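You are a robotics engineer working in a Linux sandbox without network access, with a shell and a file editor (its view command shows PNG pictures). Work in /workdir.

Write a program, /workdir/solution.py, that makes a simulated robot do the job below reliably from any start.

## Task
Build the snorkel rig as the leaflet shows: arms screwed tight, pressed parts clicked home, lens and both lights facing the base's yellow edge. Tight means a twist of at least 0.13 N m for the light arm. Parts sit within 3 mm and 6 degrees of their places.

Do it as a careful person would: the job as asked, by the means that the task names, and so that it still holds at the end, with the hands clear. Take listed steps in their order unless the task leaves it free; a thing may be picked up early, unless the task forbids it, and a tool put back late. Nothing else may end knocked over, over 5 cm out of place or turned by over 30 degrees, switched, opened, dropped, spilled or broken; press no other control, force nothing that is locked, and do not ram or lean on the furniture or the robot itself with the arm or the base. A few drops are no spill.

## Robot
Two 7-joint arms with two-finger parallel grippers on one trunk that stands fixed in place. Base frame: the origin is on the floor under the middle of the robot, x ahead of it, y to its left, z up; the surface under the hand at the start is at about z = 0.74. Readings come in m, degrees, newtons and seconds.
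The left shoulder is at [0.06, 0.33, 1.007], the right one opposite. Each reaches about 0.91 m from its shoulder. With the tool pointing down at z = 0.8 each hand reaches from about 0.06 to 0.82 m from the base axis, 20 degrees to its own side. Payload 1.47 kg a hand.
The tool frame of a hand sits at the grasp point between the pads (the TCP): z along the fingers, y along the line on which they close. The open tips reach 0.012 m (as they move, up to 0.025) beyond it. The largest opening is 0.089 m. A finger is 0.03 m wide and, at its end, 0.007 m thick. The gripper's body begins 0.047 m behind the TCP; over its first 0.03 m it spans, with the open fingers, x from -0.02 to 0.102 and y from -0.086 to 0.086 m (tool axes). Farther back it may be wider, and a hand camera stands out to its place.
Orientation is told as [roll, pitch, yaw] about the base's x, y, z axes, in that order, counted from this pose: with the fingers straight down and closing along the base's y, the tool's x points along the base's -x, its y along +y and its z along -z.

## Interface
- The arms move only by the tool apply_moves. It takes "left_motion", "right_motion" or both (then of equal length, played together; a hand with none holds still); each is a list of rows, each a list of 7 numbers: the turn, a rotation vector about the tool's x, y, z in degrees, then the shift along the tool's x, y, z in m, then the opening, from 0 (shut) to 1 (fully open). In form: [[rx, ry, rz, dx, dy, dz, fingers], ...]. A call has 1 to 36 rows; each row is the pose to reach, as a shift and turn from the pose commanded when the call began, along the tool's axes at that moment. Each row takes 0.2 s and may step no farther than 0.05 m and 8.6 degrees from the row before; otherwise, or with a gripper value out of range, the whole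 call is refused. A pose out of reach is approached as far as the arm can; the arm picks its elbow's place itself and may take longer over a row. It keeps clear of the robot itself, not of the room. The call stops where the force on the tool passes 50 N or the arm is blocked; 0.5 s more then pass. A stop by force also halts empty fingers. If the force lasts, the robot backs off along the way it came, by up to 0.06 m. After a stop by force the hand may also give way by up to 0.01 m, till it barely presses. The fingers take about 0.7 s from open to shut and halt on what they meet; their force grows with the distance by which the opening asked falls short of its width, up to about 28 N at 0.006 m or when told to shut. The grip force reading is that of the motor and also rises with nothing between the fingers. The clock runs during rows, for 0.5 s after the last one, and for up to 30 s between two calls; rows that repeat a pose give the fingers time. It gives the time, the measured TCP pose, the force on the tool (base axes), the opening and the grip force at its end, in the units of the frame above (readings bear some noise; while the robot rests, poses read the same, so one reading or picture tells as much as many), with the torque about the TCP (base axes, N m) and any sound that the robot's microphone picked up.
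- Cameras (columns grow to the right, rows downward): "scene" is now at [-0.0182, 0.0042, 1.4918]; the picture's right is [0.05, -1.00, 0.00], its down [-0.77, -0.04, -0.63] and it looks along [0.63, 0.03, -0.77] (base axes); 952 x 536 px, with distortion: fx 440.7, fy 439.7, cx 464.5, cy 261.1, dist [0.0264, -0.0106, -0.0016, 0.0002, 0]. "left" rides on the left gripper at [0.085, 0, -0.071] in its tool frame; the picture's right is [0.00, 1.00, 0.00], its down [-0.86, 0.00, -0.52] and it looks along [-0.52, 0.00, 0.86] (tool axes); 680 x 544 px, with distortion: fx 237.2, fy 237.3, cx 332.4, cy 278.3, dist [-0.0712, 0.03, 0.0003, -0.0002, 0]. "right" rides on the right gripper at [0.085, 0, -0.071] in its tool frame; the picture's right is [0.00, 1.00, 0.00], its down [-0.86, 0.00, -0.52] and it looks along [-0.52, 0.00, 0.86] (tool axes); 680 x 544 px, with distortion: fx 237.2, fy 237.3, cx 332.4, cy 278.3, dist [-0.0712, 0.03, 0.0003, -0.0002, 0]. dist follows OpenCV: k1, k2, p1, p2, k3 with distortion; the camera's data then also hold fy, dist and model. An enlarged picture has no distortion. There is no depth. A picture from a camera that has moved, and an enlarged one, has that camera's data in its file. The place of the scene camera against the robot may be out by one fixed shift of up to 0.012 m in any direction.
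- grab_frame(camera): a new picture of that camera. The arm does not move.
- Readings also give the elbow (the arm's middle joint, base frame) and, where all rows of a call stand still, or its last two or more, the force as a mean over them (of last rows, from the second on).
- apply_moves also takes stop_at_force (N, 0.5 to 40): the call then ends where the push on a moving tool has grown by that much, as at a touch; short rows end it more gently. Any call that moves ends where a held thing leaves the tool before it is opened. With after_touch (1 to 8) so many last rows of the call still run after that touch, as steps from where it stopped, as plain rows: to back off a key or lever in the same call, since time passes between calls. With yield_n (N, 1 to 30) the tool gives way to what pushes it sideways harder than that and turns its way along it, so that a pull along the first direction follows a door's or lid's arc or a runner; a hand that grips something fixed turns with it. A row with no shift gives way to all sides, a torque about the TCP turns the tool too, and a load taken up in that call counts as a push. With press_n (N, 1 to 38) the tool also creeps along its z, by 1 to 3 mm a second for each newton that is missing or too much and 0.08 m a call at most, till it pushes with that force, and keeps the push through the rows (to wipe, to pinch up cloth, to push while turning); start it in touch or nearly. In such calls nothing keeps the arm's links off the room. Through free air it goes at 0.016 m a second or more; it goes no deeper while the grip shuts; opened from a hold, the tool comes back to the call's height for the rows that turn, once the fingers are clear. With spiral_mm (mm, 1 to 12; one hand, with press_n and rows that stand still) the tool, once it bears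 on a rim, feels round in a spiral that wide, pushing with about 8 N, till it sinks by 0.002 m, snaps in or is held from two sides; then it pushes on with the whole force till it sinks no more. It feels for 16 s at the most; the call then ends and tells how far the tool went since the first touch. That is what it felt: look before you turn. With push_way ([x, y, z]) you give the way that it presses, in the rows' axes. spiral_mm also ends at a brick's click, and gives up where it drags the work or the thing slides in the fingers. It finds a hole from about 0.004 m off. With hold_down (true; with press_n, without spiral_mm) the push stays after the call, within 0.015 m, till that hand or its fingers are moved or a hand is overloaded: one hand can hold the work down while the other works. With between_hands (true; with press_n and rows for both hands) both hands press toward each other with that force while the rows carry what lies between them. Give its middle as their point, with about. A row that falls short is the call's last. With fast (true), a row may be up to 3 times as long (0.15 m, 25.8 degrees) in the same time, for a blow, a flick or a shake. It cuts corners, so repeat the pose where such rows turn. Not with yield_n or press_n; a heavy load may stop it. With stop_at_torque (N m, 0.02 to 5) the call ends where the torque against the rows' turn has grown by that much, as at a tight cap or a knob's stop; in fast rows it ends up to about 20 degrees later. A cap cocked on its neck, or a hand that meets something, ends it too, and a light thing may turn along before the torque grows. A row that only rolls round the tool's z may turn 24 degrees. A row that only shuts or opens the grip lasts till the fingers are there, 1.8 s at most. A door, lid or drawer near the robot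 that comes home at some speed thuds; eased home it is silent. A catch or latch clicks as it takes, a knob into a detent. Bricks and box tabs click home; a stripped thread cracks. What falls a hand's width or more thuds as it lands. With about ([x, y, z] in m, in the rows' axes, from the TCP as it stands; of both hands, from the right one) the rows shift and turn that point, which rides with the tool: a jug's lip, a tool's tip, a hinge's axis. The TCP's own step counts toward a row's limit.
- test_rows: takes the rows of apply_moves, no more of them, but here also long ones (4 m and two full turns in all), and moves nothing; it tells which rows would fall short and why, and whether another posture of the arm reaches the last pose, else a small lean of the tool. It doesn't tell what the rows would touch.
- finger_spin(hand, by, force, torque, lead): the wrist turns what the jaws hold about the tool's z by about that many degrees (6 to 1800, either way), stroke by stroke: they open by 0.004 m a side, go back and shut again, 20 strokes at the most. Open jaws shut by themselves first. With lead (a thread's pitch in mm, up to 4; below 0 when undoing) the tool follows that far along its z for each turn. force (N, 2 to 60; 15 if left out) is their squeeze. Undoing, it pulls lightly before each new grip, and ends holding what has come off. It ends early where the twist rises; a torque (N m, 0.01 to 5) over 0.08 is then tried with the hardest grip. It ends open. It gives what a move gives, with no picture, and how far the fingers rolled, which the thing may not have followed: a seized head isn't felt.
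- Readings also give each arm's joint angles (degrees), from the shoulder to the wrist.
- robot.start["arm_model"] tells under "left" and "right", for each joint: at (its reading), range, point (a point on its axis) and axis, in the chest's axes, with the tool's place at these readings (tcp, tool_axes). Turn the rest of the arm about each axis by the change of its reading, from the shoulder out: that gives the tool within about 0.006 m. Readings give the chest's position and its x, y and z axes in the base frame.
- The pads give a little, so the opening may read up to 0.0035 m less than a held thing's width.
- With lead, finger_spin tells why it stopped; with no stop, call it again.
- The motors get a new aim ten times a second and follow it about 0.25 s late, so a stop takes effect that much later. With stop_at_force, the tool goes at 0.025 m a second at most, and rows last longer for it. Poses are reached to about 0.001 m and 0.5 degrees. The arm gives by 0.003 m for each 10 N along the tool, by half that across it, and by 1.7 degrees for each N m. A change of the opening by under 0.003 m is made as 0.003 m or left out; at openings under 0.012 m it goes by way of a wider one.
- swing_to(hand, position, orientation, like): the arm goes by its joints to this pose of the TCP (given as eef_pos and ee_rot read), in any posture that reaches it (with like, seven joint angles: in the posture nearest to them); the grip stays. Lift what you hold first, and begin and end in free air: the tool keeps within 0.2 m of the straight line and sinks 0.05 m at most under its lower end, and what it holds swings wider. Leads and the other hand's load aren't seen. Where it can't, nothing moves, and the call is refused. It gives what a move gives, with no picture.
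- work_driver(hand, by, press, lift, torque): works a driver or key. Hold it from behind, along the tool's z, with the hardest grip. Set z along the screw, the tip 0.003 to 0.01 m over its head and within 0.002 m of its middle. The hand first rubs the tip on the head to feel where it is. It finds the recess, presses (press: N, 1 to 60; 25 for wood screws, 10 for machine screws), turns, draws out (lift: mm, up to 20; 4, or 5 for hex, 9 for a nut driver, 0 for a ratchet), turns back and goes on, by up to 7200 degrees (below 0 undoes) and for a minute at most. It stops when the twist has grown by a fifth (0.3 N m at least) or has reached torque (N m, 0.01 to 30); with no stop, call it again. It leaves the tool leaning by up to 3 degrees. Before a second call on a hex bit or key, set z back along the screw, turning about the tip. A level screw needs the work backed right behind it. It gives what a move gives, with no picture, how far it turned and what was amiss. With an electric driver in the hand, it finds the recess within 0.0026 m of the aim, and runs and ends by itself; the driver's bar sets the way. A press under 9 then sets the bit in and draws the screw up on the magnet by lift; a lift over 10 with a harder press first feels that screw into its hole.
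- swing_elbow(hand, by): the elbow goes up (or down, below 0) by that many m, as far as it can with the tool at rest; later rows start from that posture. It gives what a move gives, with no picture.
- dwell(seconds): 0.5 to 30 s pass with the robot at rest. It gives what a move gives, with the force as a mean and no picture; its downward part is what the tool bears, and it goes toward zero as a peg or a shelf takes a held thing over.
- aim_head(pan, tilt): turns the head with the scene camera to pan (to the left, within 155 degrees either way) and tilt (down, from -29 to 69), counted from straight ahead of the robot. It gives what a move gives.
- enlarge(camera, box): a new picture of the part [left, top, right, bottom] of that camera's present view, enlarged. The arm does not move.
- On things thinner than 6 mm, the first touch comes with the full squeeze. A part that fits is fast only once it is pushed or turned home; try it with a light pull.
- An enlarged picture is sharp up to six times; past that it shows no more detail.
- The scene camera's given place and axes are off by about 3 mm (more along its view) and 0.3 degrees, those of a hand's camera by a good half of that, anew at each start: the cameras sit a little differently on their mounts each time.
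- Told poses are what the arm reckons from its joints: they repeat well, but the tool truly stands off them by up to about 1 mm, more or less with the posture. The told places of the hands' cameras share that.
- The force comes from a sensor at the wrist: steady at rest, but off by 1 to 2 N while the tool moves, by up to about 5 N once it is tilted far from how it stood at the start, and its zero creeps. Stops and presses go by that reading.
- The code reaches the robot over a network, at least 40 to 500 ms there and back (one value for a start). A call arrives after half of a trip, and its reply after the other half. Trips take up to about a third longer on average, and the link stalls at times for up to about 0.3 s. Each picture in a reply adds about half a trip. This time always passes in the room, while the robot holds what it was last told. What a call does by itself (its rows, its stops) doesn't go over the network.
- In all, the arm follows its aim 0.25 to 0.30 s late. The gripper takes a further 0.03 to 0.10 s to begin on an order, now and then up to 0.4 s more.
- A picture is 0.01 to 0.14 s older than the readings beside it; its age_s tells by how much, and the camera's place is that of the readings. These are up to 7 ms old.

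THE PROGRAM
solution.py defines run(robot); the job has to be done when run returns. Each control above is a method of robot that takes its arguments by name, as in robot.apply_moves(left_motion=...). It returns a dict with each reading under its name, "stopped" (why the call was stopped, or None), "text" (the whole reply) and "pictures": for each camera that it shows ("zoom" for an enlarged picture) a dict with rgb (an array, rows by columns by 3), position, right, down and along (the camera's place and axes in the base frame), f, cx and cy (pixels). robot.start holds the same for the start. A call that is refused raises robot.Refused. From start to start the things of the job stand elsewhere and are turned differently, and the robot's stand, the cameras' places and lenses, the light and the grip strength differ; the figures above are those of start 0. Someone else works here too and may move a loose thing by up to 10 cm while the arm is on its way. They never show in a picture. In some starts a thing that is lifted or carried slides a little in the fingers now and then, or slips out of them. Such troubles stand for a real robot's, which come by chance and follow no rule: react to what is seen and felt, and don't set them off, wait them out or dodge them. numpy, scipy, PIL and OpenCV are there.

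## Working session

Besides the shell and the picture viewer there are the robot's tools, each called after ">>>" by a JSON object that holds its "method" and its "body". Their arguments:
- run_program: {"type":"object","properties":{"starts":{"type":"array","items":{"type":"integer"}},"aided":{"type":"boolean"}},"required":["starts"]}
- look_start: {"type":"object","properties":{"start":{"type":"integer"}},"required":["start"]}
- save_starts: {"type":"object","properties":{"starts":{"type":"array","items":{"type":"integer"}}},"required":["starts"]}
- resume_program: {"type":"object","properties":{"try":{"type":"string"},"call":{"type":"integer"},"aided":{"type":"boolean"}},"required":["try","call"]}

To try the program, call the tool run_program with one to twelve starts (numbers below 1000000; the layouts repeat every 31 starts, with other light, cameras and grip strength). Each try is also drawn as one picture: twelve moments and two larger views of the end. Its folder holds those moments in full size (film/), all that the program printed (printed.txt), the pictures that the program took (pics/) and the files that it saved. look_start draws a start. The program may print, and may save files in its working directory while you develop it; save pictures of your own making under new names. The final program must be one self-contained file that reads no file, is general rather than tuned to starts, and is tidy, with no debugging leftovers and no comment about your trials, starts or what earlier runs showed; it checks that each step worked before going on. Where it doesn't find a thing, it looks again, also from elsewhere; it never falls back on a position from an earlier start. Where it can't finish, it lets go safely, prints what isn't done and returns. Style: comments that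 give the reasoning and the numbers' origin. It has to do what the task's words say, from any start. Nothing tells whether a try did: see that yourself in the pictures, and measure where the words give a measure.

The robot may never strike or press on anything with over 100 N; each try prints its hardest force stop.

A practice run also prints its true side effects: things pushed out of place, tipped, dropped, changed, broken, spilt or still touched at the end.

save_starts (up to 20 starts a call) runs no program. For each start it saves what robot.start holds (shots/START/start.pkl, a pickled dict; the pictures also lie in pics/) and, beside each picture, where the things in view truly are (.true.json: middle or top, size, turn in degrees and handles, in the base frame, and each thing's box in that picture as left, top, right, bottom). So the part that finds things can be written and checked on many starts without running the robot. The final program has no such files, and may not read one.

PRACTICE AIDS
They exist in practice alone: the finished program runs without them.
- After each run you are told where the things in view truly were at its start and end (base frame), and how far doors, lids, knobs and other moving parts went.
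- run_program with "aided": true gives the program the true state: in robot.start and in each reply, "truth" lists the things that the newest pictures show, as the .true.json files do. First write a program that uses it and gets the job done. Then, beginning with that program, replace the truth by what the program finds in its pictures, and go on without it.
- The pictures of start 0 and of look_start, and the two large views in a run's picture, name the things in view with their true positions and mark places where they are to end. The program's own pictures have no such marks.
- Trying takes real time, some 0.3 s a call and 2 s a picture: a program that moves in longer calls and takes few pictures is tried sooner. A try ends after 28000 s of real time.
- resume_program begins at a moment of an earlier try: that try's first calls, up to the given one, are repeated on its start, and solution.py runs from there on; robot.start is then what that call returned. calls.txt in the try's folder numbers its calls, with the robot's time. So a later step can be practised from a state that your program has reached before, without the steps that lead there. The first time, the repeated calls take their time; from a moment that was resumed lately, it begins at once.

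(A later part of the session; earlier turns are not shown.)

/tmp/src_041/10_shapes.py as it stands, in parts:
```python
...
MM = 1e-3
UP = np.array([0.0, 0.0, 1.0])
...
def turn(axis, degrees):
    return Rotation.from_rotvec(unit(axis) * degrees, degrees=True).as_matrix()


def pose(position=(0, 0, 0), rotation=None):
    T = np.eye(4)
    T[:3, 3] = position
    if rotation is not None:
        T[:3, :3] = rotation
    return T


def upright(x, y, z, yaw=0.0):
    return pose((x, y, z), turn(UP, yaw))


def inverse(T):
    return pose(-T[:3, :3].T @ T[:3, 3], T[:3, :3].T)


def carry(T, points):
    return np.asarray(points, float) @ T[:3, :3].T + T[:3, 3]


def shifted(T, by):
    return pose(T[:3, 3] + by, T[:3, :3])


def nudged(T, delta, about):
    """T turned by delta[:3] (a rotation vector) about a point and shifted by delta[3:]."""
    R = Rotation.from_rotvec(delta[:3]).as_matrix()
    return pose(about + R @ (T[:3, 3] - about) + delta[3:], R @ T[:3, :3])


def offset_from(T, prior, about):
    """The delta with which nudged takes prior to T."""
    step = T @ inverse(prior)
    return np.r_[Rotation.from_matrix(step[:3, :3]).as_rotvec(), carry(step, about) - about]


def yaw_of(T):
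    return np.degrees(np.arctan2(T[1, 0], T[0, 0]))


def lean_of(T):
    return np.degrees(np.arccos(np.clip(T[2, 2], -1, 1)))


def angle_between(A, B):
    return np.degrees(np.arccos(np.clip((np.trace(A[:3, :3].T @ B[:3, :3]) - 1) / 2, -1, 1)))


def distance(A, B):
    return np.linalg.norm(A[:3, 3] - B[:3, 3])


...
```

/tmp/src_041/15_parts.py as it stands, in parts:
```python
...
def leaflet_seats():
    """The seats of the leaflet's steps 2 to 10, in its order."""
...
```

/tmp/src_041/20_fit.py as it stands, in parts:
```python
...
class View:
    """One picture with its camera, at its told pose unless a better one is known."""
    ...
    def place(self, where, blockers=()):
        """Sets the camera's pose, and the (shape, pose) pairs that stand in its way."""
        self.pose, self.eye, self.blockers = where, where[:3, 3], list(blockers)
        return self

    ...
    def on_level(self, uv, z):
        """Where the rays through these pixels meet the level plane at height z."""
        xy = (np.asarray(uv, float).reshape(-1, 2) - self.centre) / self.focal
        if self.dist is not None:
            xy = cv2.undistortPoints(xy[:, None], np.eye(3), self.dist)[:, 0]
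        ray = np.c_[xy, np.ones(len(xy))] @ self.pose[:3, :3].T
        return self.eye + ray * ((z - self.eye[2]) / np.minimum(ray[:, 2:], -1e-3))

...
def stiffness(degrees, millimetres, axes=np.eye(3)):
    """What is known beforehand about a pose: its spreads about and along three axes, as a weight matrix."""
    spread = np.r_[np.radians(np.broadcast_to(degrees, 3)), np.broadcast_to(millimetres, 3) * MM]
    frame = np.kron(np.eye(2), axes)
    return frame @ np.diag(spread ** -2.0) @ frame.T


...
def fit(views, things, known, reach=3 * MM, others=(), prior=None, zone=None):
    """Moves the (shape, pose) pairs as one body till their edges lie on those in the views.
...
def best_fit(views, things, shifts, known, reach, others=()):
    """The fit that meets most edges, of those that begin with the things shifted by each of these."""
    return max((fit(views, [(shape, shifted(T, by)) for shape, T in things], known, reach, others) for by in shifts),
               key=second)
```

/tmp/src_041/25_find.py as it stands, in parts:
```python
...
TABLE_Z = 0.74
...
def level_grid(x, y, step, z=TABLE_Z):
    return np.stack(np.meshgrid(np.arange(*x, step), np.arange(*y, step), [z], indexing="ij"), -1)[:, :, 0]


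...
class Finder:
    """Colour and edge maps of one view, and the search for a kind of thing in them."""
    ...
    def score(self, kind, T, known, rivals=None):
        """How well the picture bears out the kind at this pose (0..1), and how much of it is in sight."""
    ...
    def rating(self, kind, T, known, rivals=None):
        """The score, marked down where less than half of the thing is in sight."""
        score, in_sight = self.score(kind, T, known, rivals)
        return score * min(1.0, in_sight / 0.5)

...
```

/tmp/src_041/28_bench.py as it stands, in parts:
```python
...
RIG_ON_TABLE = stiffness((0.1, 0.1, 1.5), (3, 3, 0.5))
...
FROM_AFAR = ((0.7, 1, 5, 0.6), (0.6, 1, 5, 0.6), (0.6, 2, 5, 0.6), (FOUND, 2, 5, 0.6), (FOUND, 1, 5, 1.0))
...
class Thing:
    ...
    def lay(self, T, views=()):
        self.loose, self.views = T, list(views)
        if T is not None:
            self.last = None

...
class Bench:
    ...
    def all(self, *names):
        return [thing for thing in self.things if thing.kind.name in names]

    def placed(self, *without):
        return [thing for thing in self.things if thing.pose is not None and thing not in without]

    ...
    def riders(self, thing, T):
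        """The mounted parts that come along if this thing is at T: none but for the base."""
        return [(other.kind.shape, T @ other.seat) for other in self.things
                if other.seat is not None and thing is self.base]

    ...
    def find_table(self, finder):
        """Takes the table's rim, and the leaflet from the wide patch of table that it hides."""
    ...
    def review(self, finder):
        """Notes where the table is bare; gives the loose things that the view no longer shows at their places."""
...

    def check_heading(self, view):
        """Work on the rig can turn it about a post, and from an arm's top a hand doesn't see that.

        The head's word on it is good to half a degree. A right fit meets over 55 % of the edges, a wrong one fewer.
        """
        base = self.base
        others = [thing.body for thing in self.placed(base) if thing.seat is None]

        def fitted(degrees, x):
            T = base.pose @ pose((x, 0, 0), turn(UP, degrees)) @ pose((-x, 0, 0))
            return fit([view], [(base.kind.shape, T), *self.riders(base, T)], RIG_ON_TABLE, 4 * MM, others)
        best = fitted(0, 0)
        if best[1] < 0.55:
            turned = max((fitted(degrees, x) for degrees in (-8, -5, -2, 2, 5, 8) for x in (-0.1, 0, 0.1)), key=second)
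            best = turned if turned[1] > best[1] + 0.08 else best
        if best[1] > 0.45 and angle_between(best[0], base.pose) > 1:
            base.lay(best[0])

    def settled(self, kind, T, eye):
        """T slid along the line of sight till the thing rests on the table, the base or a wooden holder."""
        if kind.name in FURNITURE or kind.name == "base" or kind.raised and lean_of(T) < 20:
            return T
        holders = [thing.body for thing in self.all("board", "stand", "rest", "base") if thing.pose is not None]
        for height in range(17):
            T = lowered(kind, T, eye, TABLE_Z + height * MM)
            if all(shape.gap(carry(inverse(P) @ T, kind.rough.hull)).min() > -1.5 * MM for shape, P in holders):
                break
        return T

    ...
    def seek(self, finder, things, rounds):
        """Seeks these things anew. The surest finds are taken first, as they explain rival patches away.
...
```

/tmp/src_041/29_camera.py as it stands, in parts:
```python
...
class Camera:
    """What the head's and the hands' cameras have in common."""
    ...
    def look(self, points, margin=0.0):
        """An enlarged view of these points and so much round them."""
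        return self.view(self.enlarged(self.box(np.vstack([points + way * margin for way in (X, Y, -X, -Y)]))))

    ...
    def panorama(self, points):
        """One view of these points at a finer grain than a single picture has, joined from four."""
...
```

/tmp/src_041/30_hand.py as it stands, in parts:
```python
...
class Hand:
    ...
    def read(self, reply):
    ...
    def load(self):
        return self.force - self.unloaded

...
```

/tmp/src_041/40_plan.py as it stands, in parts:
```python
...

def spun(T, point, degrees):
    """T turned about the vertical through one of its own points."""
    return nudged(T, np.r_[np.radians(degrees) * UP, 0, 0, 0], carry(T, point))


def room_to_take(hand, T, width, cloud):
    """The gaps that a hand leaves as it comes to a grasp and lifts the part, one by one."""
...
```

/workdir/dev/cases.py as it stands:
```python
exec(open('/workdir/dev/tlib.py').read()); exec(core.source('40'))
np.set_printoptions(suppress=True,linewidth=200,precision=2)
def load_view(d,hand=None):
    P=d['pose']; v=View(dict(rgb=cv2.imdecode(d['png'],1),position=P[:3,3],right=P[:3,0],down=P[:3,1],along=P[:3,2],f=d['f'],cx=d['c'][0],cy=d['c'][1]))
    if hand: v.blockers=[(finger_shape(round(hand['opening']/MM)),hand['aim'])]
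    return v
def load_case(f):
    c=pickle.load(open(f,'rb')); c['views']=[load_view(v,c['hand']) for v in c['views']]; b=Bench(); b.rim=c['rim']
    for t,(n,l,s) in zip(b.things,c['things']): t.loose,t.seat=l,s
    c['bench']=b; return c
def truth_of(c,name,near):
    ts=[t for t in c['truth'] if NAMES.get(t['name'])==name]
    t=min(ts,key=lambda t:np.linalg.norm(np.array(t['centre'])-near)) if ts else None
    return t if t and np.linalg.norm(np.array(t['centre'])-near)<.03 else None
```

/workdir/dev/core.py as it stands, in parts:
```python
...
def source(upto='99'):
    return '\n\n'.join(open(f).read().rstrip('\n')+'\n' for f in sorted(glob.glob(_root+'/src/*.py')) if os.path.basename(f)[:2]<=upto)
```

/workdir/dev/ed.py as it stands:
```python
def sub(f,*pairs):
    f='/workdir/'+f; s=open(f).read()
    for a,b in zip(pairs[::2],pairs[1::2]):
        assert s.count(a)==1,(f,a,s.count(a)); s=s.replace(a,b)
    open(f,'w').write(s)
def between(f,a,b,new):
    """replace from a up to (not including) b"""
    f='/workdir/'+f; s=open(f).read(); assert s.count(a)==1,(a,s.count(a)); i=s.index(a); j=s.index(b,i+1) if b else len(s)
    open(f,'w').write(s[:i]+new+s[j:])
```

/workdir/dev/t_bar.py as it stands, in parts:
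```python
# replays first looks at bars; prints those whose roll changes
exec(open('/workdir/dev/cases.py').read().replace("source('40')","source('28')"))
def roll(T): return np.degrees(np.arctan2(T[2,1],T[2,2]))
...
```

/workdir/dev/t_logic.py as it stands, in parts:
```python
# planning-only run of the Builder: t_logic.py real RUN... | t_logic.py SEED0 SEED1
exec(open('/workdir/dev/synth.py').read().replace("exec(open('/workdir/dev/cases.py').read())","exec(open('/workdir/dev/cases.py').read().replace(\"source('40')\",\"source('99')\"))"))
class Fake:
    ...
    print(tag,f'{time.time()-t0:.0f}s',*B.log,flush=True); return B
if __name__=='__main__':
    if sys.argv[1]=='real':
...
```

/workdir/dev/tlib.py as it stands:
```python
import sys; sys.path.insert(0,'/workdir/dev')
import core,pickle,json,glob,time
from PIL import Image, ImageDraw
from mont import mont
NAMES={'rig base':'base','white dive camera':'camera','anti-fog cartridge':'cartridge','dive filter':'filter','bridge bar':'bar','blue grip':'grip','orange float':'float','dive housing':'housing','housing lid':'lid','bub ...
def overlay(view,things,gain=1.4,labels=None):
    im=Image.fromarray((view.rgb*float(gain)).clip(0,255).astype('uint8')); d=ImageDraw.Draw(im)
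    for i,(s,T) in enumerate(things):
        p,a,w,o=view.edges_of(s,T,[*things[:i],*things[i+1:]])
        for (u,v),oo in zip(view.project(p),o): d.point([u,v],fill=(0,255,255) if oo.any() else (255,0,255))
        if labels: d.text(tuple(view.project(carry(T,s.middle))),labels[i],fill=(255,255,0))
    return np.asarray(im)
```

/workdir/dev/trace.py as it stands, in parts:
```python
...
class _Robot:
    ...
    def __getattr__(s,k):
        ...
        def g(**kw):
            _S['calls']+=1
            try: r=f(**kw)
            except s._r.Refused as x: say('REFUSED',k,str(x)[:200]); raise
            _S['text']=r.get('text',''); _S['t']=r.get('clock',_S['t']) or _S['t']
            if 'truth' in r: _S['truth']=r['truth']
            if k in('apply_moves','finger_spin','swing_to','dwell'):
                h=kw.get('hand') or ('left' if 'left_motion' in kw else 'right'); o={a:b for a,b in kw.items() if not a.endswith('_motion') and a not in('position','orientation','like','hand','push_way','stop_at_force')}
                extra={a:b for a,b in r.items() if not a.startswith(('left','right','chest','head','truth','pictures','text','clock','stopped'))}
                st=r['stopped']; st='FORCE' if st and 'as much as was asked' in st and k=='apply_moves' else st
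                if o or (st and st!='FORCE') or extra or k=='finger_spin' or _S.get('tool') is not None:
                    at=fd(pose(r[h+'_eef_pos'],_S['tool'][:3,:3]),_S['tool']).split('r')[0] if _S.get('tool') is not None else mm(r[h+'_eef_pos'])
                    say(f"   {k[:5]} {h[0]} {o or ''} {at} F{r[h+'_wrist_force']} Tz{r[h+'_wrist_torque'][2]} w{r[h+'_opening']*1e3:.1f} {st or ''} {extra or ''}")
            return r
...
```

View /workdir/pics/m.png

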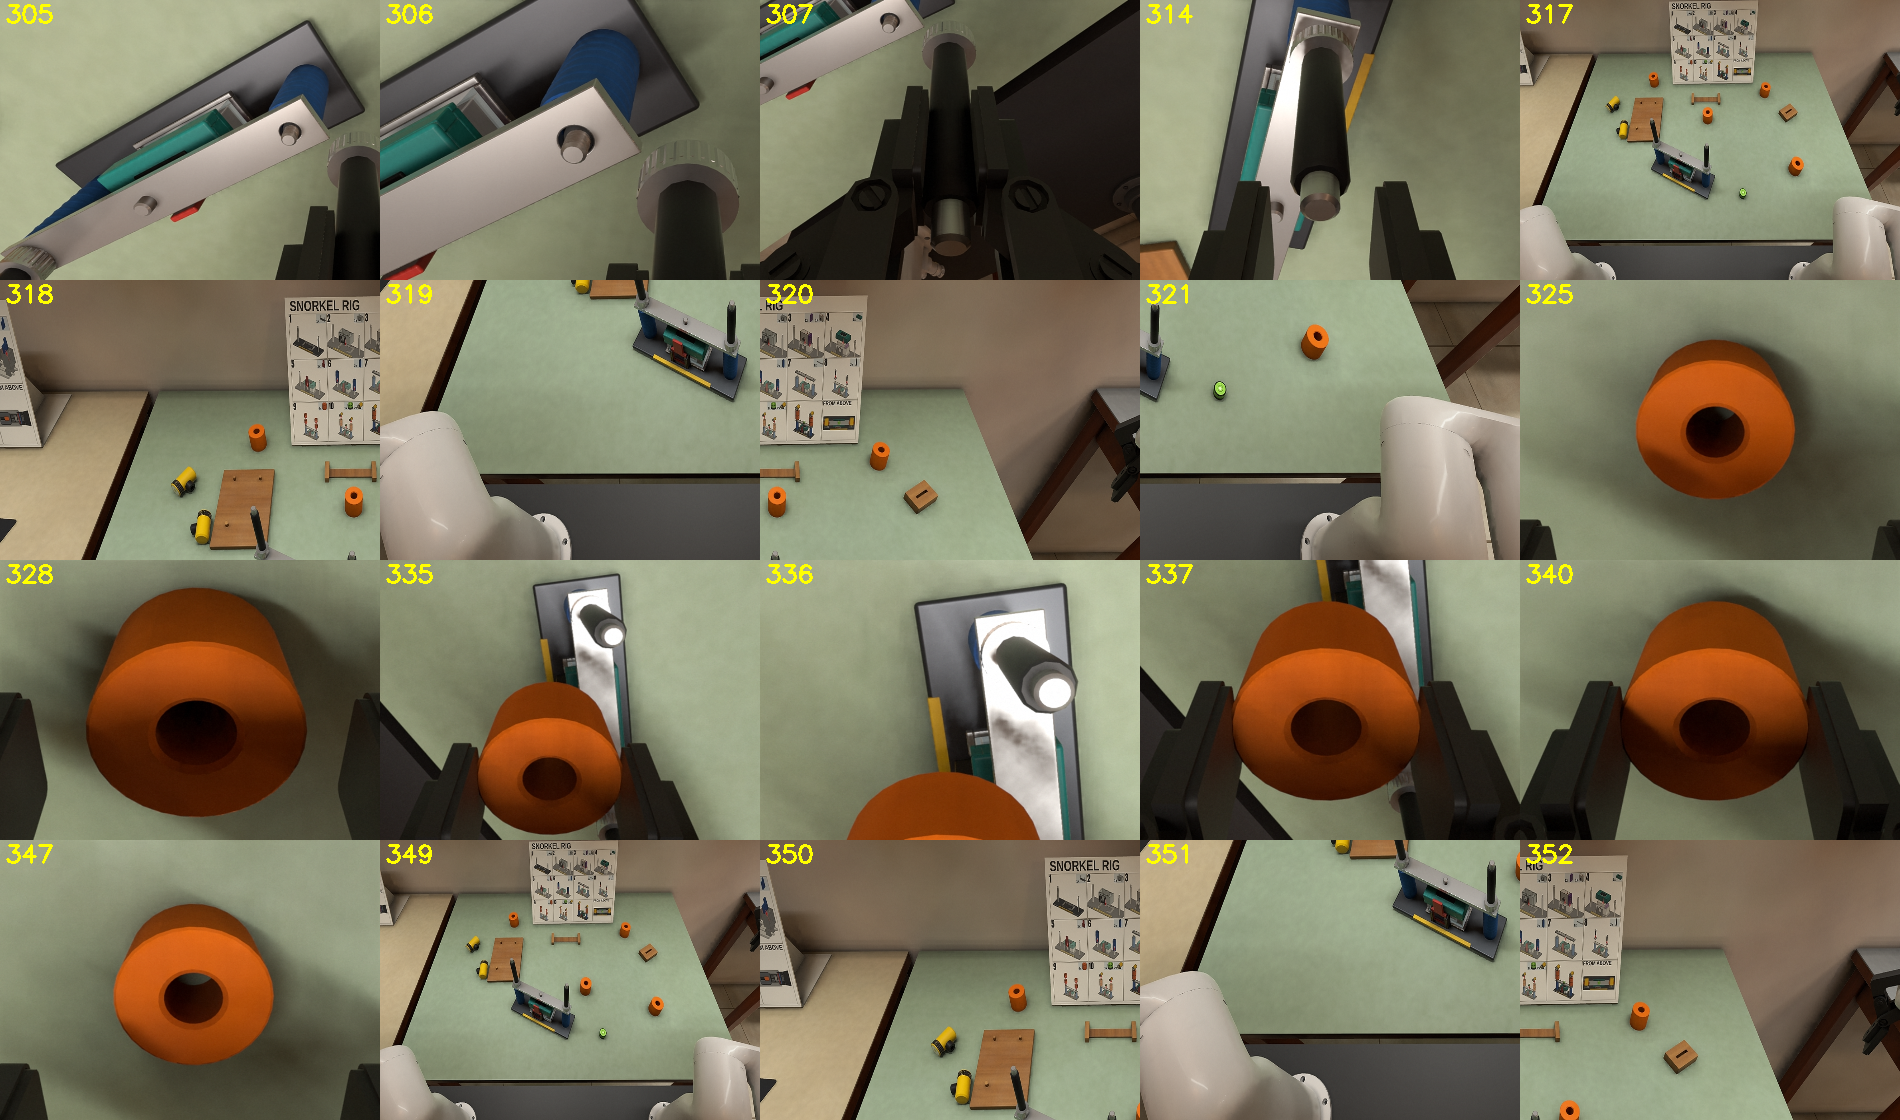

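```bash
cd /workdir && cat > /tmp/d204.py <<'E'
exec(open('/workdir/dev/cases.py').read().replace("source('40')","source('99')"))
import json
R='runs/041_start204'
calls=[l.split() for l in open(R+'/calls.txt')]; en=[int(c[0]) for c in calls if c[3]=='enlarge']
zs=sorted(glob.glob(R+'/pics/*_zoom.png'),key=lambda f:int(f.split('/')[-1].split('_')[0])); M=dict(zip(en,zs))
def pic(f):
    p=json.load(open(f[:-3]+'json')); p['rgb']=cv2.imread(f)[...,::-1].copy(); return p
heads=[c for c in en if pic(M[c])['position'][2]>1.4] if 0 else [c for c in en if json.load(open(M[c][:-3]+'json'))['position'][2]>1.4]
class Rob:
    q=[]
    def enlarge(s,camera,box): return {'pictures':{'zoom':pic(M[s.q.pop(0)])}}
sc=sorted(glob.glob(R+'/pics/*_scene.png'))[-1]
rob=Rob(); head=Camera(rob,'scene',pic(sc))
b=Bench(); rob.q=[c for c in heads[:4]]
zone=level_grid((0.2,1.11),(-0.75,0.76),0.1).reshape(-1,3)
def F(cs):
    rob.q=list(cs); v=head.panorama(zone) if len(cs)>1 else head.look(zone)
    return Finder(v,head.table_rgb,np.array([.6,0,TABLE_Z]))
b.find_table(F(heads[:4]))
seats=leaflet_seats()
for s in seats[:10]:
    t=next(t for t in b.all(s.kind.name) if t.seat is None); t.seat=s.place; s.thing=t
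END=upright(.375,.078,TABLE_Z,-113)
def sh(T): return '[%.1f %.1f %.1f] y%.1f l%.1f'%(*T[:3,3]*1e3,yaw_of(T),lean_of(T))
v=F([317]).view; shifts=level_grid(*[(-24*MM,25*MM)]*2,6*MM,0).reshape(-1,3)
T,met=best_fit([v],[(b.base.kind.shape,END),*b.riders(b.base,END)],shifts,stiffness(.5,8),5*MM,[]); print('head',met,sh(T))
head.whole.place(END@inverse(T)@v.pose)
if __name__=='__main__':
    print(heads)
    for c in [c for c in heads if 200<c<300]:
        v=F([c]).view; P=upright(.36,.086,TABLE_Z,-105)
        T,met=best_fit([v],[(b.base.kind.shape,P),*b.riders(b.base,P)],shifts[::2]/2,RIG_ON_TABLE,4*MM,[]); print(c,sh(T),round(met,2))
    B=T; b.base.lay(B)
    f1=F([317]); print('review',[t.kind.name for t in b.review(f1)])
    f4=F([318,319,320,321]); b.seek(f4,[b.base],FROM_AFAR); print('seek',sh(b.base.pose),f4.rating(b.base.kind,END,b.riders(b.base,END)))
    for P in (B,b.base.pose):
      for d in (0,-8,-5,-2,2,5,8):
        for x in ((0,) if d==0 else (-.1,0,.1)):
            T=P@pose((x,0,0),turn(UP,d))@pose((-x,0,0)); T,met=fit([f4.view],[(b.base.kind.shape,T),*b.riders(b.base,T)],RIG_ON_TABLE,4*MM,[]); print(d,x,sh(T),round(met,2))
      if distance(B,b.base.pose)<1e-6: break
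    b.check_heading(f4.view); print('heading',sh(b.base.pose))
E
OMP_NUM_THREADS=1 python3 /tmp/d204.py
```

```text
head 0.670456435801903 [378.8 73.5 743.2] y-113.1 l0.2
[11, 12, 13, 14, 19, 20, 35, 36, 37, 38, 39, 79, 106, 136, 163, 194, 218, 241, 268, 269, 292, 317, 318, 319, 320, 321, 349, 350, 351, 352, 353, 391, 392, 393, 394, 395, 433, 434, 435, 436, 437, 474, 475, 476, 477, 478, 516, 517, 518, 519, 520, 555, 556, 557, 558, 559, 600, 601, 602, 603, 604, 642, 643, 644, 645, 646, 685, 686, 687, 688, 689, 726, 727, 728, 729, 730, 766, 767, 768, 769, 770]
218 [360.9 83.8 740.0] y-104.7 l0.0 0.4
241 [360.9 83.9 740.0] y-104.7 l0.0 0.43
268 [360.9 84.0 740.0] y-104.9 l0.0 0.53
269 [360.9 84.0 740.0] y-104.9 l0.0 0.53
292 [361.0 84.4 740.0] y-105.5 l0.0 0.6
review []
seek [361.0 84.4 740.0] y-105.5 l0.0 0.5969121204297848
0 0 [360.7 82.5 740.0] y-104.8 l0.0 0.29
-8 -0.1 [349.3 88.9 740.1] y-113.1 l0.0 0.25
-8 0 [361.1 83.8 740.0] y-113.1 l0.0 0.26
-8 0.1 [374.8 77.8 740.0] y-113.1 l0.0 0.71
-5 -0.1 [352.9 86.8 740.0] y-110.0 l0.0 0.18
-5 0 [361.0 83.9 740.0] y-110.1 l0.0 0.26
-5 0.1 [370.5 79.5 740.1] y-110.6 l0.0 0.41
-2 -0.1 [358.2 84.7 740.0] y-107.0 l0.0 0.23
-2 0 [361.9 83.3 740.0] y-108.0 l0.0 0.26
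-2 0.1 [364.4 81.6 740.0] y-106.9 l0.0 0.32
2 -0.1 [363.2 82.9 740.0] y-103.7 l0.0 0.28
2 0 [360.3 82.7 740.0] y-104.2 l0.0 0.29
2 0.1 [358.1 83.3 740.0] y-103.3 l0.0 0.3
5 -0.1 [369.2 83.1 740.0] y-100.9 l0.0 0.21
5 0 [360.3 83.9 740.0] y-100.5 l0.0 0.24
5 0.1 [352.7 84.3 740.0] y-100.0 l0.0 0.27
8 -0.1 [374.0 81.1 740.0] y-97.3 l0.0 0.21
8 0 [361.5 84.4 740.0] y-97.0 l0.0 0.21
8 0.1 [347.4 85.1 740.0] y-96.9 l0.0 0.25
heading [374.8 77.8 740.0] y-113.1 l0.0
```

```bash
cd /workdir && cat > /tmp/d204b.py <<'E'
exec(open('/tmp/d204.py').read().split("if __name__")[0])
# where the hand believed the arm's top to be
for c in (336,378,420,462,503):
    cc=[e for e in en if e>=c-1][:3]
    for e in cc:
        p=pic(M[e]); v=View(p)
        print(e,round(p['f']),(v.on_level(v.size/2,.94)[0]*1e3).round(0),(v.eye*1e3).round(0))
print('true tops',carry(END,[(-.1,0,.218),(.1,0,.218)])*1e3)
head.whole=View(pic(sc)); v=F([19]).view; P=upright(.36,.086,TABLE_Z,-105)
T,met=best_fit([v],[(b.base.kind.shape,P)],shifts,stiffness(.2,8),5*MM,[]); print('head',met,sh(T)); head.whole.place(P@inverse(T)@v.pose)
f1=F([317]); f4=F([318,319,320,321])
for dx,dy,dz in ((0,0,0),(1,-2,0),(3,0,0),(-2,0,0),(0,-4,0),(1,-2,2),(1,-2,-2)):
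    B=upright(.36+dx*MM,.086+dy*MM,TABLE_Z+dz*MM,-105.3); b.base.lay(B,[1])
    r=[t.kind.name for t in b.review(f1)]; b.seek(f4,[b.base],FROM_AFAR); s=sh(b.base.pose); b.check_heading(f4.view); print((dx,dy,dz),r,'seek',s,'heading',sh(b.base.pose),flush=True)
E
OMP_NUM_THREADS=1 python3 /tmp/d204b.py
```

```text
head 0.670456435801903 [378.8 73.5 743.2] y-113.1 l0.2
335 669 [382. 146. 940.] [ 407.  205. 1119.]
336 1166 [392. 179. 940.] [ 407.  205. 1119.]
337 872 [356. 120. 940.] [ 407.  205. 1119.]
377 669 [383. 147. 940.] [ 406.  205. 1119.]
378 1166 [392. 180. 940.] [ 406.  205. 1119.]
379 872 [357. 121. 940.] [ 406.  205. 1119.]
419 669 [383. 147. 940.] [ 407.  204. 1119.]
420 1166 [392. 179. 940.] [ 407.  204. 1119.]
421 872 [357. 120. 940.] [ 407.  204. 1119.]
461 1166 [392. 178. 940.] [ 406.  204. 1119.]
462 872 [356. 120. 940.] [ 406.  204. 1119.]
465 844 [ 622. -140.  940.] [ 604. -144.  907.]
502 669 [382. 146. 940.] [ 407.  204. 1119.]
503 1166 [392. 179. 940.] [ 407.  204. 1119.]
504 872 [356. 120. 940.] [ 407.  204. 1119.]
true tops [[414.07 170.05 958.  ]
 [335.93 -14.05 958.  ]]
head 0.6928050697393604 [364.9 81.8 741.1] y-104.9 l0.2
(0, 0, 0) ['base'] seek [360.0 86.0 740.0] y-105.3 l0.0 heading [360.0 86.0 740.0] y-105.3 l0.0
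(1, -2, 0) [] seek [361.0 84.0 740.0] y-105.3 l0.0 heading [374.8 77.6 740.2] y-113.4 l0.0
(3, 0, 0) [] seek [363.0 86.0 740.0] y-105.3 l0.0 heading [374.8 77.6 740.1] y-113.4 l0.0
(-2, 0, 0) ['base'] seek [358.0 86.0 740.0] y-105.3 l0.0 heading [358.0 86.0 740.0] y-105.3 l0.0
(0, -4, 0) [] seek [360.0 82.0 740.0] y-105.3 l0.0 heading [374.8 77.6 740.2] y-113.4 l0.0
(1, -2, 2) [] seek [361.0 84.0 742.0] y-105.3 l0.0 heading [373.9 77.5 742.0] y-113.4 l0.0
(1, -2, -2) [] seek [361.0 84.0 738.0] y-105.3 l0.0 heading [375.7 77.8 738.3] y-113.3 l0.1
```

```bash
cd /workdir && cat > /tmp/d204c.py <<'E'
exec(open('/tmp/d204.py').read().split("if __name__")[0])
head.whole=View(pic(sc)); v=F([19]).view; P=upright(.36,.086,TABLE_Z,-105)
T,met=best_fit([v],[(b.base.kind.shape,P)],shifts,stiffness(.2,8),5*MM,[]); head.whole.place(P@inverse(T)@v.pose)
f4=F([318,319,320,321]); B=upright(.36,.086,TABLE_Z,-105.3); b.base.lay(B)
r0=Finder.rating
def rating(s,k,T,*a):
    r=r0(s,k,T,*a); print(sh(T),round(r,2),s.score(k,T,*a)); return r
Finder.rating=rating
t0=time.time(); b.seek(f4,[b.base],FROM_AFAR); print('seek',sh(b.base.pose),time.time()-t0)
t0=time.time(); fit([f4.view],[(b.base.kind.shape,B),*b.riders(b.base,B)],RIG_ON_TABLE,4*MM,[]); print(time.time()-t0)
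E
OMP_NUM_THREADS=1 python3 /tmp/d204c.py | sort -u | tail -30; grep -h -i "heading" runs/040_*/log.txt | head -20; grep -n "heading" dev/trace.py
python3 - <<'E'
import glob,json,cv2,numpy as np
R='runs/041_start199'
calls=[l.split() for l in open(R+'/calls.txt')]
en=[int(c[0]) for c in calls if c[3]=='enlarge']
zs=sorted(glob.glob(R+'/pics/*_zoom.png'),key=lambda f:int(f.split('/')[-1].split('_')[0]))
m=dict(zip(en,zs)); sel=[c for c in en if c>140]
print(' '.join(f'{c[0]}:{c[1]}:{c[3][:3]}' for c in calls[138:]))
ims=[]
for c in sel[:30]:
    im=cv2.resize(cv2.imread(m[c]),(320,240)); cv2.putText(im,str(c),(5,22),0,.8,(0,255,255),2); ims.append(im)
while len(ims)%6: ims.append(ims[0]*0)
cv2.imwrite('pics/m.png',np.vstack([np.hstack(ims[i:i+6]) for i in range(0,len(ims),6)]))
E
```

```text
0.21830320358276367
[366.3 77.5 740.0] y65.7 l0.1 0.29 (np.float64(0.423467398932944), np.float64(0.34400298831962406))
[367.3 76.3 740.0] y-113.4 l0.1 0.37 (np.float64(0.5179502979050256), np.float64(0.35513918016645746))
[367.6 77.0 740.0] y-113.4 l0.1 0.36 (np.float64(0.5125152835802331), np.float64(0.3551241236359107))
[367.6 77.1 740.0] y-113.4 l0.1 0.36 (np.float64(0.5122799531429721), np.float64(0.35511748146377164))
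[368.4 80.4 740.0] y66.2 l0.1 0.35 (np.float64(0.5049226588865595), np.float64(0.3440124702886631))
[368.5 80.3 740.0] y66.3 l0.1 0.34 (np.float64(0.508356243908561), np.float64(0.3390427550474835))
[370.6 70.7 740.0] y-92.4 l0.0 0.21 (np.float64(0.2593910342191418), np.float64(0.41323895314765674))
[370.9 79.9 740.0] y-111.3 l0.0 0.45 (np.float64(0.6338702243333582), np.float64(0.3551954093292419))
[371.2 79.2 740.0] y66.6 l0.0 0.47 (np.float64(0.6901788997551714), np.float64(0.33943499978282116))
[380.4 79.5 740.0] y-132.2 l0.0 0.19 (np.float64(0.2980978251211764), np.float64(0.32243149343100264))
[400.0 80.7 740.0] y-90.2 l0.0 0.21 (np.float64(0.2530106423266726), np.float64(0.4107238883982694))
[403.7 82.4 740.0] y-89.9 l0.0 0.2 (np.float64(0.24052532784096364), np.float64(0.4101294842919205))
[519.3 312.2 740.0] y-85.3 l0.0 0.07 (np.float64(0.09736991366540965), np.float64(0.3738761825517188))
[530.1 296.1 740.0] y71.7 l0.0 0.07 (np.float64(0.10375350046860218), np.float64(0.3499372952659374))
[531.2 294.4 740.0] y-106.9 l0.0 0.11 (np.float64(0.15652716961222954), np.float64(0.365636787720986))
[553.9 360.3 740.0] y-162.2 l0.0 0.03 (np.float64(0.05784754352039197), np.float64(0.27900219067052345))
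[568.8 461.2 740.0] y84.4 l0.0 0.04 (np.float64(0.054296430491695157), np.float64(0.35334875998952275))
[651.5 370.9 740.0] y-6.5 l0.0 0.05 (np.float64(0.0669471150295514), np.float64(0.3366617366188594))
head 0.670456435801903 [378.8 73.5 743.2] y-113.1 l0.2
seek [360.0 86.0 740.0] y-105.3 l0.0 9.746394872665405
[49s c21] HEADING d[ 0. -0.  0.]r[0. 0. 0.] [0.55 0.55] 
[139s c80] HEADING d[ 0.  0. -0.]r[0. 0. 0.] [0.44 0.57] 
[185s c109] HEADING d[0. 0. 0.]r[0. 0. 0.] [0.47 0.55] 
[228s c140] HEADING d[0. 0. 0.]r[0. 0. 0.] [0.49 0.52] 
[275s c165] HEADING d[0. 0. 0.]r[0. 0. 0.] [0.5  0.53] 
[318s c189] HEADING d[-0.  0.  0.]r[0. 0. 0.] [0.47 0.52] 
[358s c212] HEADING d[-0. -0.  0.]r[0. 0. 0.] [0.52 0.54] 
[494s c263] HEADING d[-0. -0.  0.]r[0. 0. 0.] [0.53 0.53] 
[494s c264] HEADING d[-0. -0.  0.]r[0. 0. 0.] [0.54 0.54] 
[628s c294] HEADING d[-0.  0.  0.]r[0. 0. 0.] [0.49 0.49] 
[747s c324] HEADING d[ 0. -0.  0.]r[0. 0. 0.] [0.46 0.52] 
[792s c347] HEADING d[-0.  0.  0.]r[0. 0. 0.] [0.54 0.54] 
[837s c370] HEADING d[0. 0. 0.]r[0. 0. 0.] [0.53 0.53] 
[881s c398] HEADING d[0. 0. 0.]r[0. 0. 0.] [0.52 0.52] 
[922s c423] HEADING d[0. 0. 0.]r[0. 0. 0.] [0.54 0.54] 
[971s c456] HEADING d[ 0.  0. -0.]r[0. 0. 0.] [0.54 0.55] 
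[1048s c498] HEADING d[ 0.  0. -0.]r[0. 0. 0.] [0.53 0.53] 
[506s c272] HEADING d[5.2 1.3 0. ]r[-0.  -0.   1.1] [0.48 0.6 ] 
[781s c348] HEADING d[1.4 1.8 0. ]r[ 0.   0.  -1.1] [0.63 0.63] 
[1111s c538] HEADING d[1.2 2.  0.1]r[ 0.   0.  -1.6] [0.64 0.64] 
148:_wrap(Bench,'check_heading',lambda s,*a:_reset(s.base.pose),lambda s,c,r,e,*a:(s.base.pose is not c or len(_S['mets'])>1) and say('HEADING',fd(s.base.pose,c),np.round([_S['mets'][0],max(_S['mets'])],2),_truth_err(s.base.kind,s.base.pose)))
139:256.2:app 140:257.2:app 141:258.1:app 142:259.1:app 143:260.1:app 144:261.7:app 145:261.8:enl 146:266.5:app 147:266.6:enl 148:270.7:app 149:270.8:tes 150:273.4:app 151:273.5:enl 152:274.6:app 153:277.2:app 154:277.3:enl 155:278.4:app 156:279.6:app 157:281.8:app 158:282.2:tes 159:285.4:app 160:286.4:app 161:289.2:app 162:289.2:enl 163:290.1:enl 164:290.1:enl 165:290.2:enl 166:290.3:enl 167:293.8:app 168:293.9:tes 169:296.8:app 170:296.9:enl 171:298.4:tes 172:302.4:app 173:302.4:enl 174:306.7:app 175:309.9:swi 176:309.9:enl 177:311.2:tes 178:314.0:app 179:315.0:app 180:315.0:enl 181:315.8:tes 182:319.8:app 183:319.9:enl 184:327.3:app 185:327.3:enl 186:328.6:tes 187:331.4:app 188:331.4:enl 189:332.2:tes 190:336.2:app 191:336.3:enl 192:340.4:app 193:341.4:app 194:344.6:swi 195:344.6:enl 196:345.9:tes 197:348.7:app 198:349.6:app 199:349.7:enl 200:350.5:tes 201:354.5:app 202:354.6:enl 203:358.8:app 204:362.3:swi 205:362.3:enl 206:363.6:tes 207:366.3:app 208:366.4:enl 209:367.0:tes 210:371.0:app 211:371.1:enl 212:375.1:app 213:378.7:swi 214:378.7:enl 215:379.8:tes 216:382.7:app 217:383.7:app 218:383.8:enl 219:384.5:tes 220:388.4:app 221:388.4:enl 222:392.5:app 223:396.4:swi 224:396.5:enl 225:397.8:tes 226:400.6:app 227:400.7:enl 228:401.6:tes 229:405.6:app 230:405.7:enl 231:410.1:app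 232:413.4:swi 233:413.5:enl 234:414.9:tes 235:417.8:app 236:417.9:enl 237:418.8:tes 238:422.8:app 239:422.8:enl 240:427.4:app 241:430.9:swi 242:430.9:enl 243:432.4:tes 244:435.3:app 245:435.4:enl 246:436.2:tes 247:440.0:app 248:440.1:enl 249:444.5:app 250:447.8:swi 251:447.9:enl 252:449.2:tes 253:452.0:app 254:453.0:app 255:453.1:enl 256:453.9:tes 257:457.9:app 258:458.0:enl 259:462.6:app 260:466.3:swi 261:466.4:enl 262:467.8:tes 263:470.7:app 264:471.7:app 265:471.8:enl 266:472.7:tes 267:476.7:app 268:476.8:enl 269:483.9:app
```

View /workdir/pics/m.png

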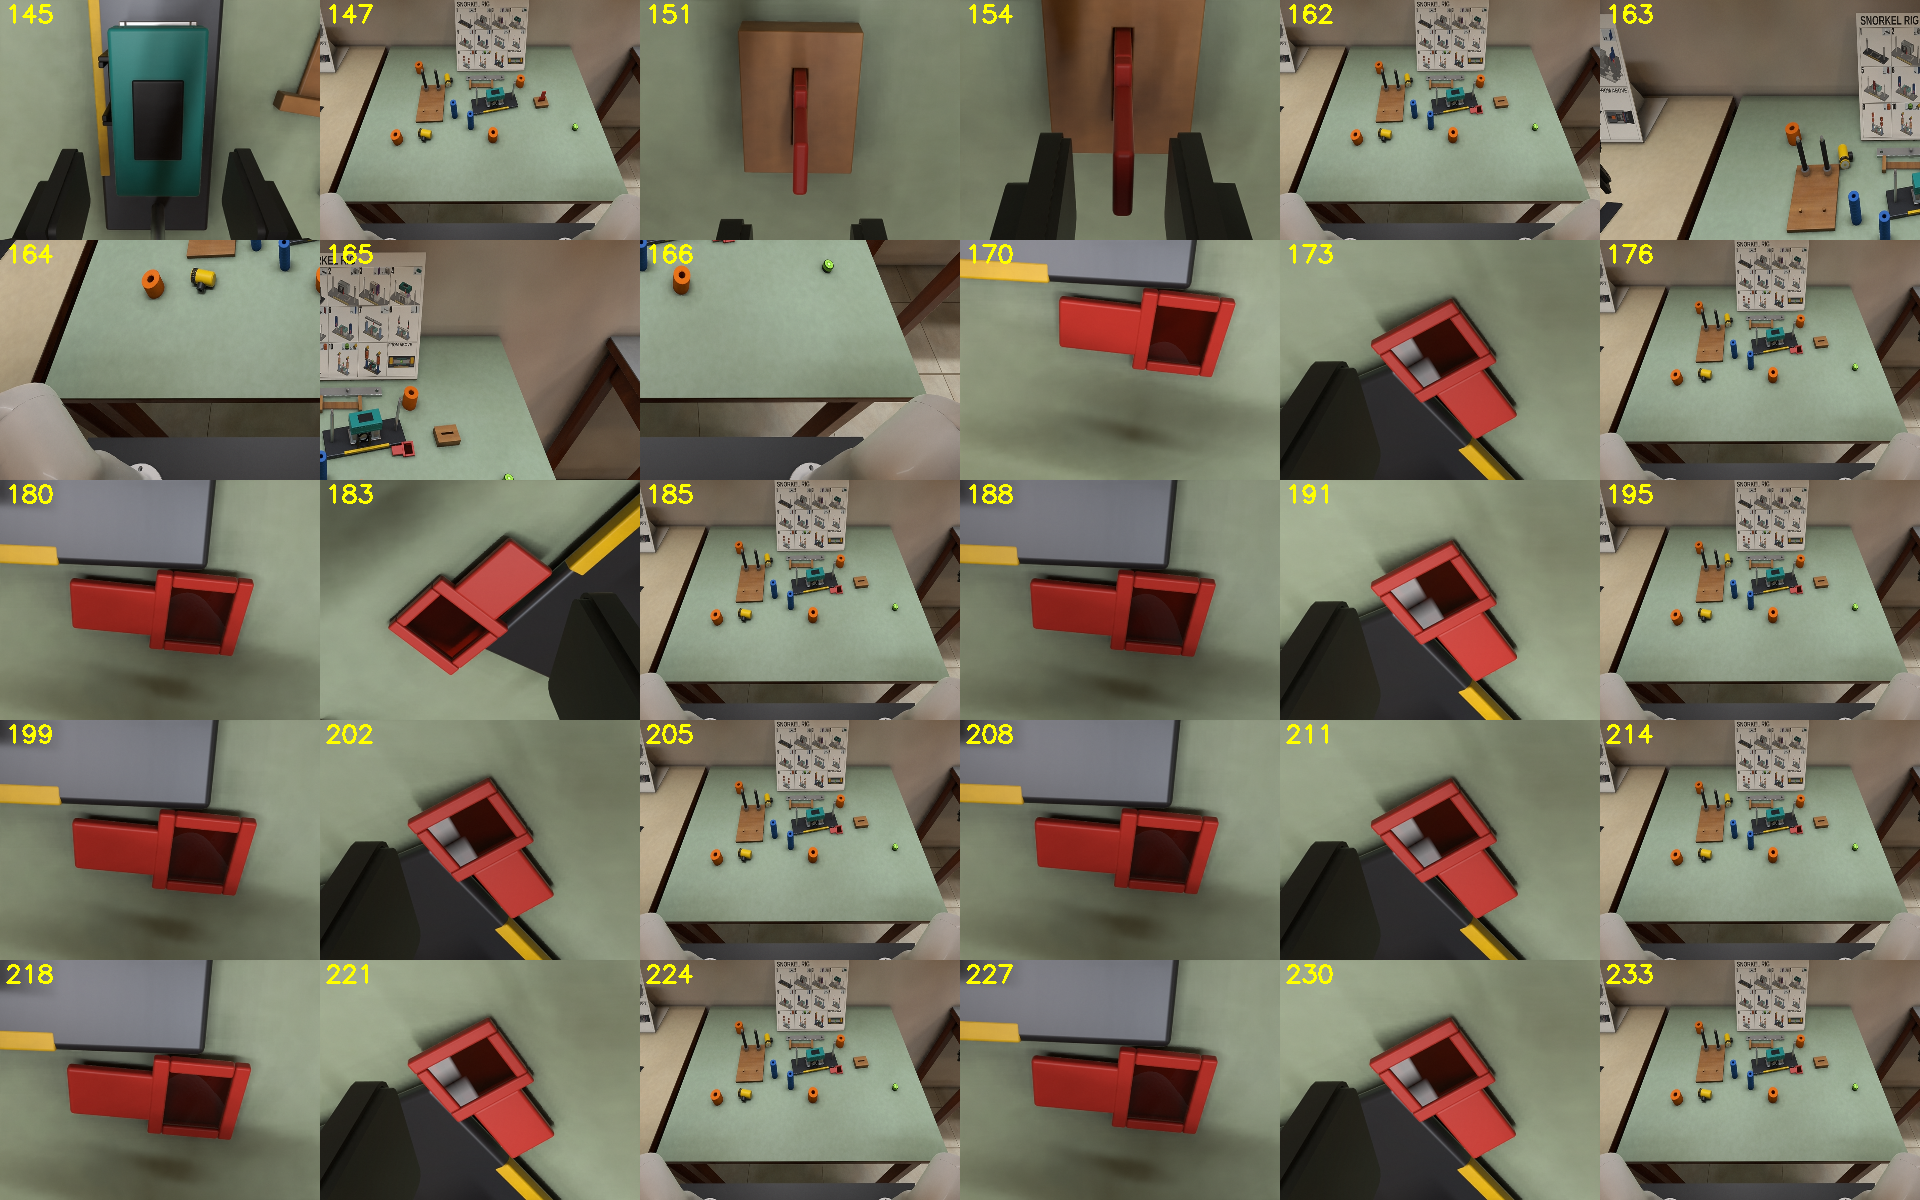

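```bash
cd /workdir && grep -h HEADING runs/03[1-3]_*/log.txt runs/040_*/log.txt | grep -oE "\[0\.[0-9]+ +0\.[0-9]+ *\]" | tr -d '[]' | awk '{b=($2>$1+0.08)?$2:$1; n++; if(b<0.45)a++; if(b<0.4)c++; if (b<0.35)d++} END{print n,a,c,d}'; ls runs/040_start19[0-7]/cases/*survey* | wc -l
python3 - <<'E'
exec(open('/workdir/dev/ed.py').read())
between('src/28_bench.py', "    def check_heading(self, view):", "    def settled(self", '''    def check_heading(self, view):
        """Work on the rig can turn it about a post, and from an arm's top a hand doesn't see that.

        The head's word on it is good to half a degree. A right fit meets over half of the edges, a wrong one
        fewer. Edges pull only from 2 mm away, so if no small turn fits, the likeliest are also begun shifted.
        """
        base = self.base
        others = [thing.body for thing in self.placed(base) if thing.seat is None]

        def fitted(T):
            return fit([view], [(base.kind.shape, T), *self.riders(base, T)], RIG_ON_TABLE, 4 * MM, others)

        def turns(angles, pivots):
            return [fitted(spun(base.pose, x * X, way * angle)) for angle in angles for way in (1, -1) for x in pivots]

        best = fitted(base.pose)
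        fits = [best, *(turns((2, 5, 8), (-0.1, 0, 0.1)) if best[1] < 0.55 else ())]
        if max(map(second, fits)) < 0.48:
            fits += turns(np.arange(3.5, 30, 1.5), (-0.1, 0.1))
            for count in (4, 1):
                fits += [fitted(shifted(T, turn(UP, heading) @ X * 3.5 * MM))
                         for T, _ in sorted(fits, key=second)[-count:] for heading in range(0, 360, 60)]
        best = max((best[0], best[1] + 0.08), *fits, key=second) if len(fits) > 1 else best
        if best[1] > 0.45 and angle_between(best[0], base.pose) > 1:
            base.lay(best[0])

''')
sub('src/28_bench.py', """        best = max((best[0], best[1] + 0.08), *fits, key=second) if len(fits) > 1 else best
""", """        best = max((each for each in fits if each[1] > best[1] + 0.08), key=second, default=best)
""")
sub('src/40_plan.py', '''def spun(T, point, degrees):
    """T turned about the vertical through one of its own points."""
    return nudged(T, np.r_[np.radians(degrees) * UP, 0, 0, 0], carry(T, point))


''', '')
sub('src/10_shapes.py', '''def offset_from(T, prior, about):''', '''def spun(T, point, degrees):
    """T turned about the vertical through one of its own points."""
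    return nudged(T, np.r_[np.radians(degrees) * UP, 0, 0, 0], carry(T, point))


def offset_from(T, prior, about):''')
E
cat > dev/t_head.py <<'E'
# turns the believed base about a post and sees whether the head finds it again
exec(open('/workdir/dev/cases.py').read())
rng=np.random.default_rng(int(sys.argv[1])); fs=[f for f in sorted(glob.glob('runs/040_*/cases/*_survey.pkl'))]
rng.shuffle(fs); n=0; T0=time.time()
for f in fs:
    c=load_case(f); b=c['bench']; k=sum(t.seat is not None for t in b.things)
    if k<8 or b.base.pose is None: continue
    true=b.base.pose; a=rng.uniform(3,25)*rng.choice([1,-1]); x=rng.choice([.1,-.1]); d=np.r_[rng.normal(0,2,2),0]*MM
    b.base.lay(shifted(spun(true,x*X,a),d)); t0=time.time(); b.check_heading(c['views'][0])
    print(f[5:20],k,'%.1f'%a,d[:2]*1e3,'-> %.1f mm %.1f deg %.0fs'%(distance(b.base.pose,true)*1e3,angle_between(b.base.pose,true),time.time()-t0),flush=True)
    if time.time()-T0>130: break
E
export OMP_NUM_THREADS=1; python3 dev/t_head.py 1 > /tmp/h1.txt 2>&1 & 
sed -i 's/b.base.lay(B,\[1\])/b.base.lay(B)/; s/r=\[t.kind.name for t in b.review(f1)\]; b.seek(f4,\[b.base\],FROM_AFAR); s=sh(b.base.pose); //; s/,r,.seek.,s,/,/' /tmp/d204b.py; python3 /tmp/d204b.py | tail -7; wait; cat /tmp/h1.txt
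```

```text
138 3 1 1
20
(0, 0, 0) heading [374.7 77.6 740.3] y-113.4 l0.1
(1, -2, 0) heading [374.8 77.6 740.2] y-113.4 l0.0
(3, 0, 0) heading [374.8 77.6 740.1] y-113.4 l0.0
(-2, 0, 0) heading [374.7 77.6 740.3] y-113.4 l0.1
(0, -4, 0) heading [374.8 77.6 740.2] y-113.4 l0.0
(1, -2, 2) heading [373.9 77.5 742.0] y-113.4 l0.0
(1, -2, -2) heading [375.7 77.8 738.3] y-113.3 l0.1
040_start192/ca 14 9.7 [ 0.08 -0.58] -> 3.7 mm 0.1 deg 34s
040_start187/ca 16 -7.5 [ 0.02 -0.55] -> 0.3 mm 0.1 deg 6s
040_start188/ca 15 13.7 [-5.42 -3.78] -> 1.8 mm 0.2 deg 37s
040_start191/ca 16 -14.9 [0.43 0.43] -> 1.0 mm 0.8 deg 34s
040_start192/ca 12 5.5 [-0.76  4.09] -> 1.0 mm 0.1 deg 24s
```

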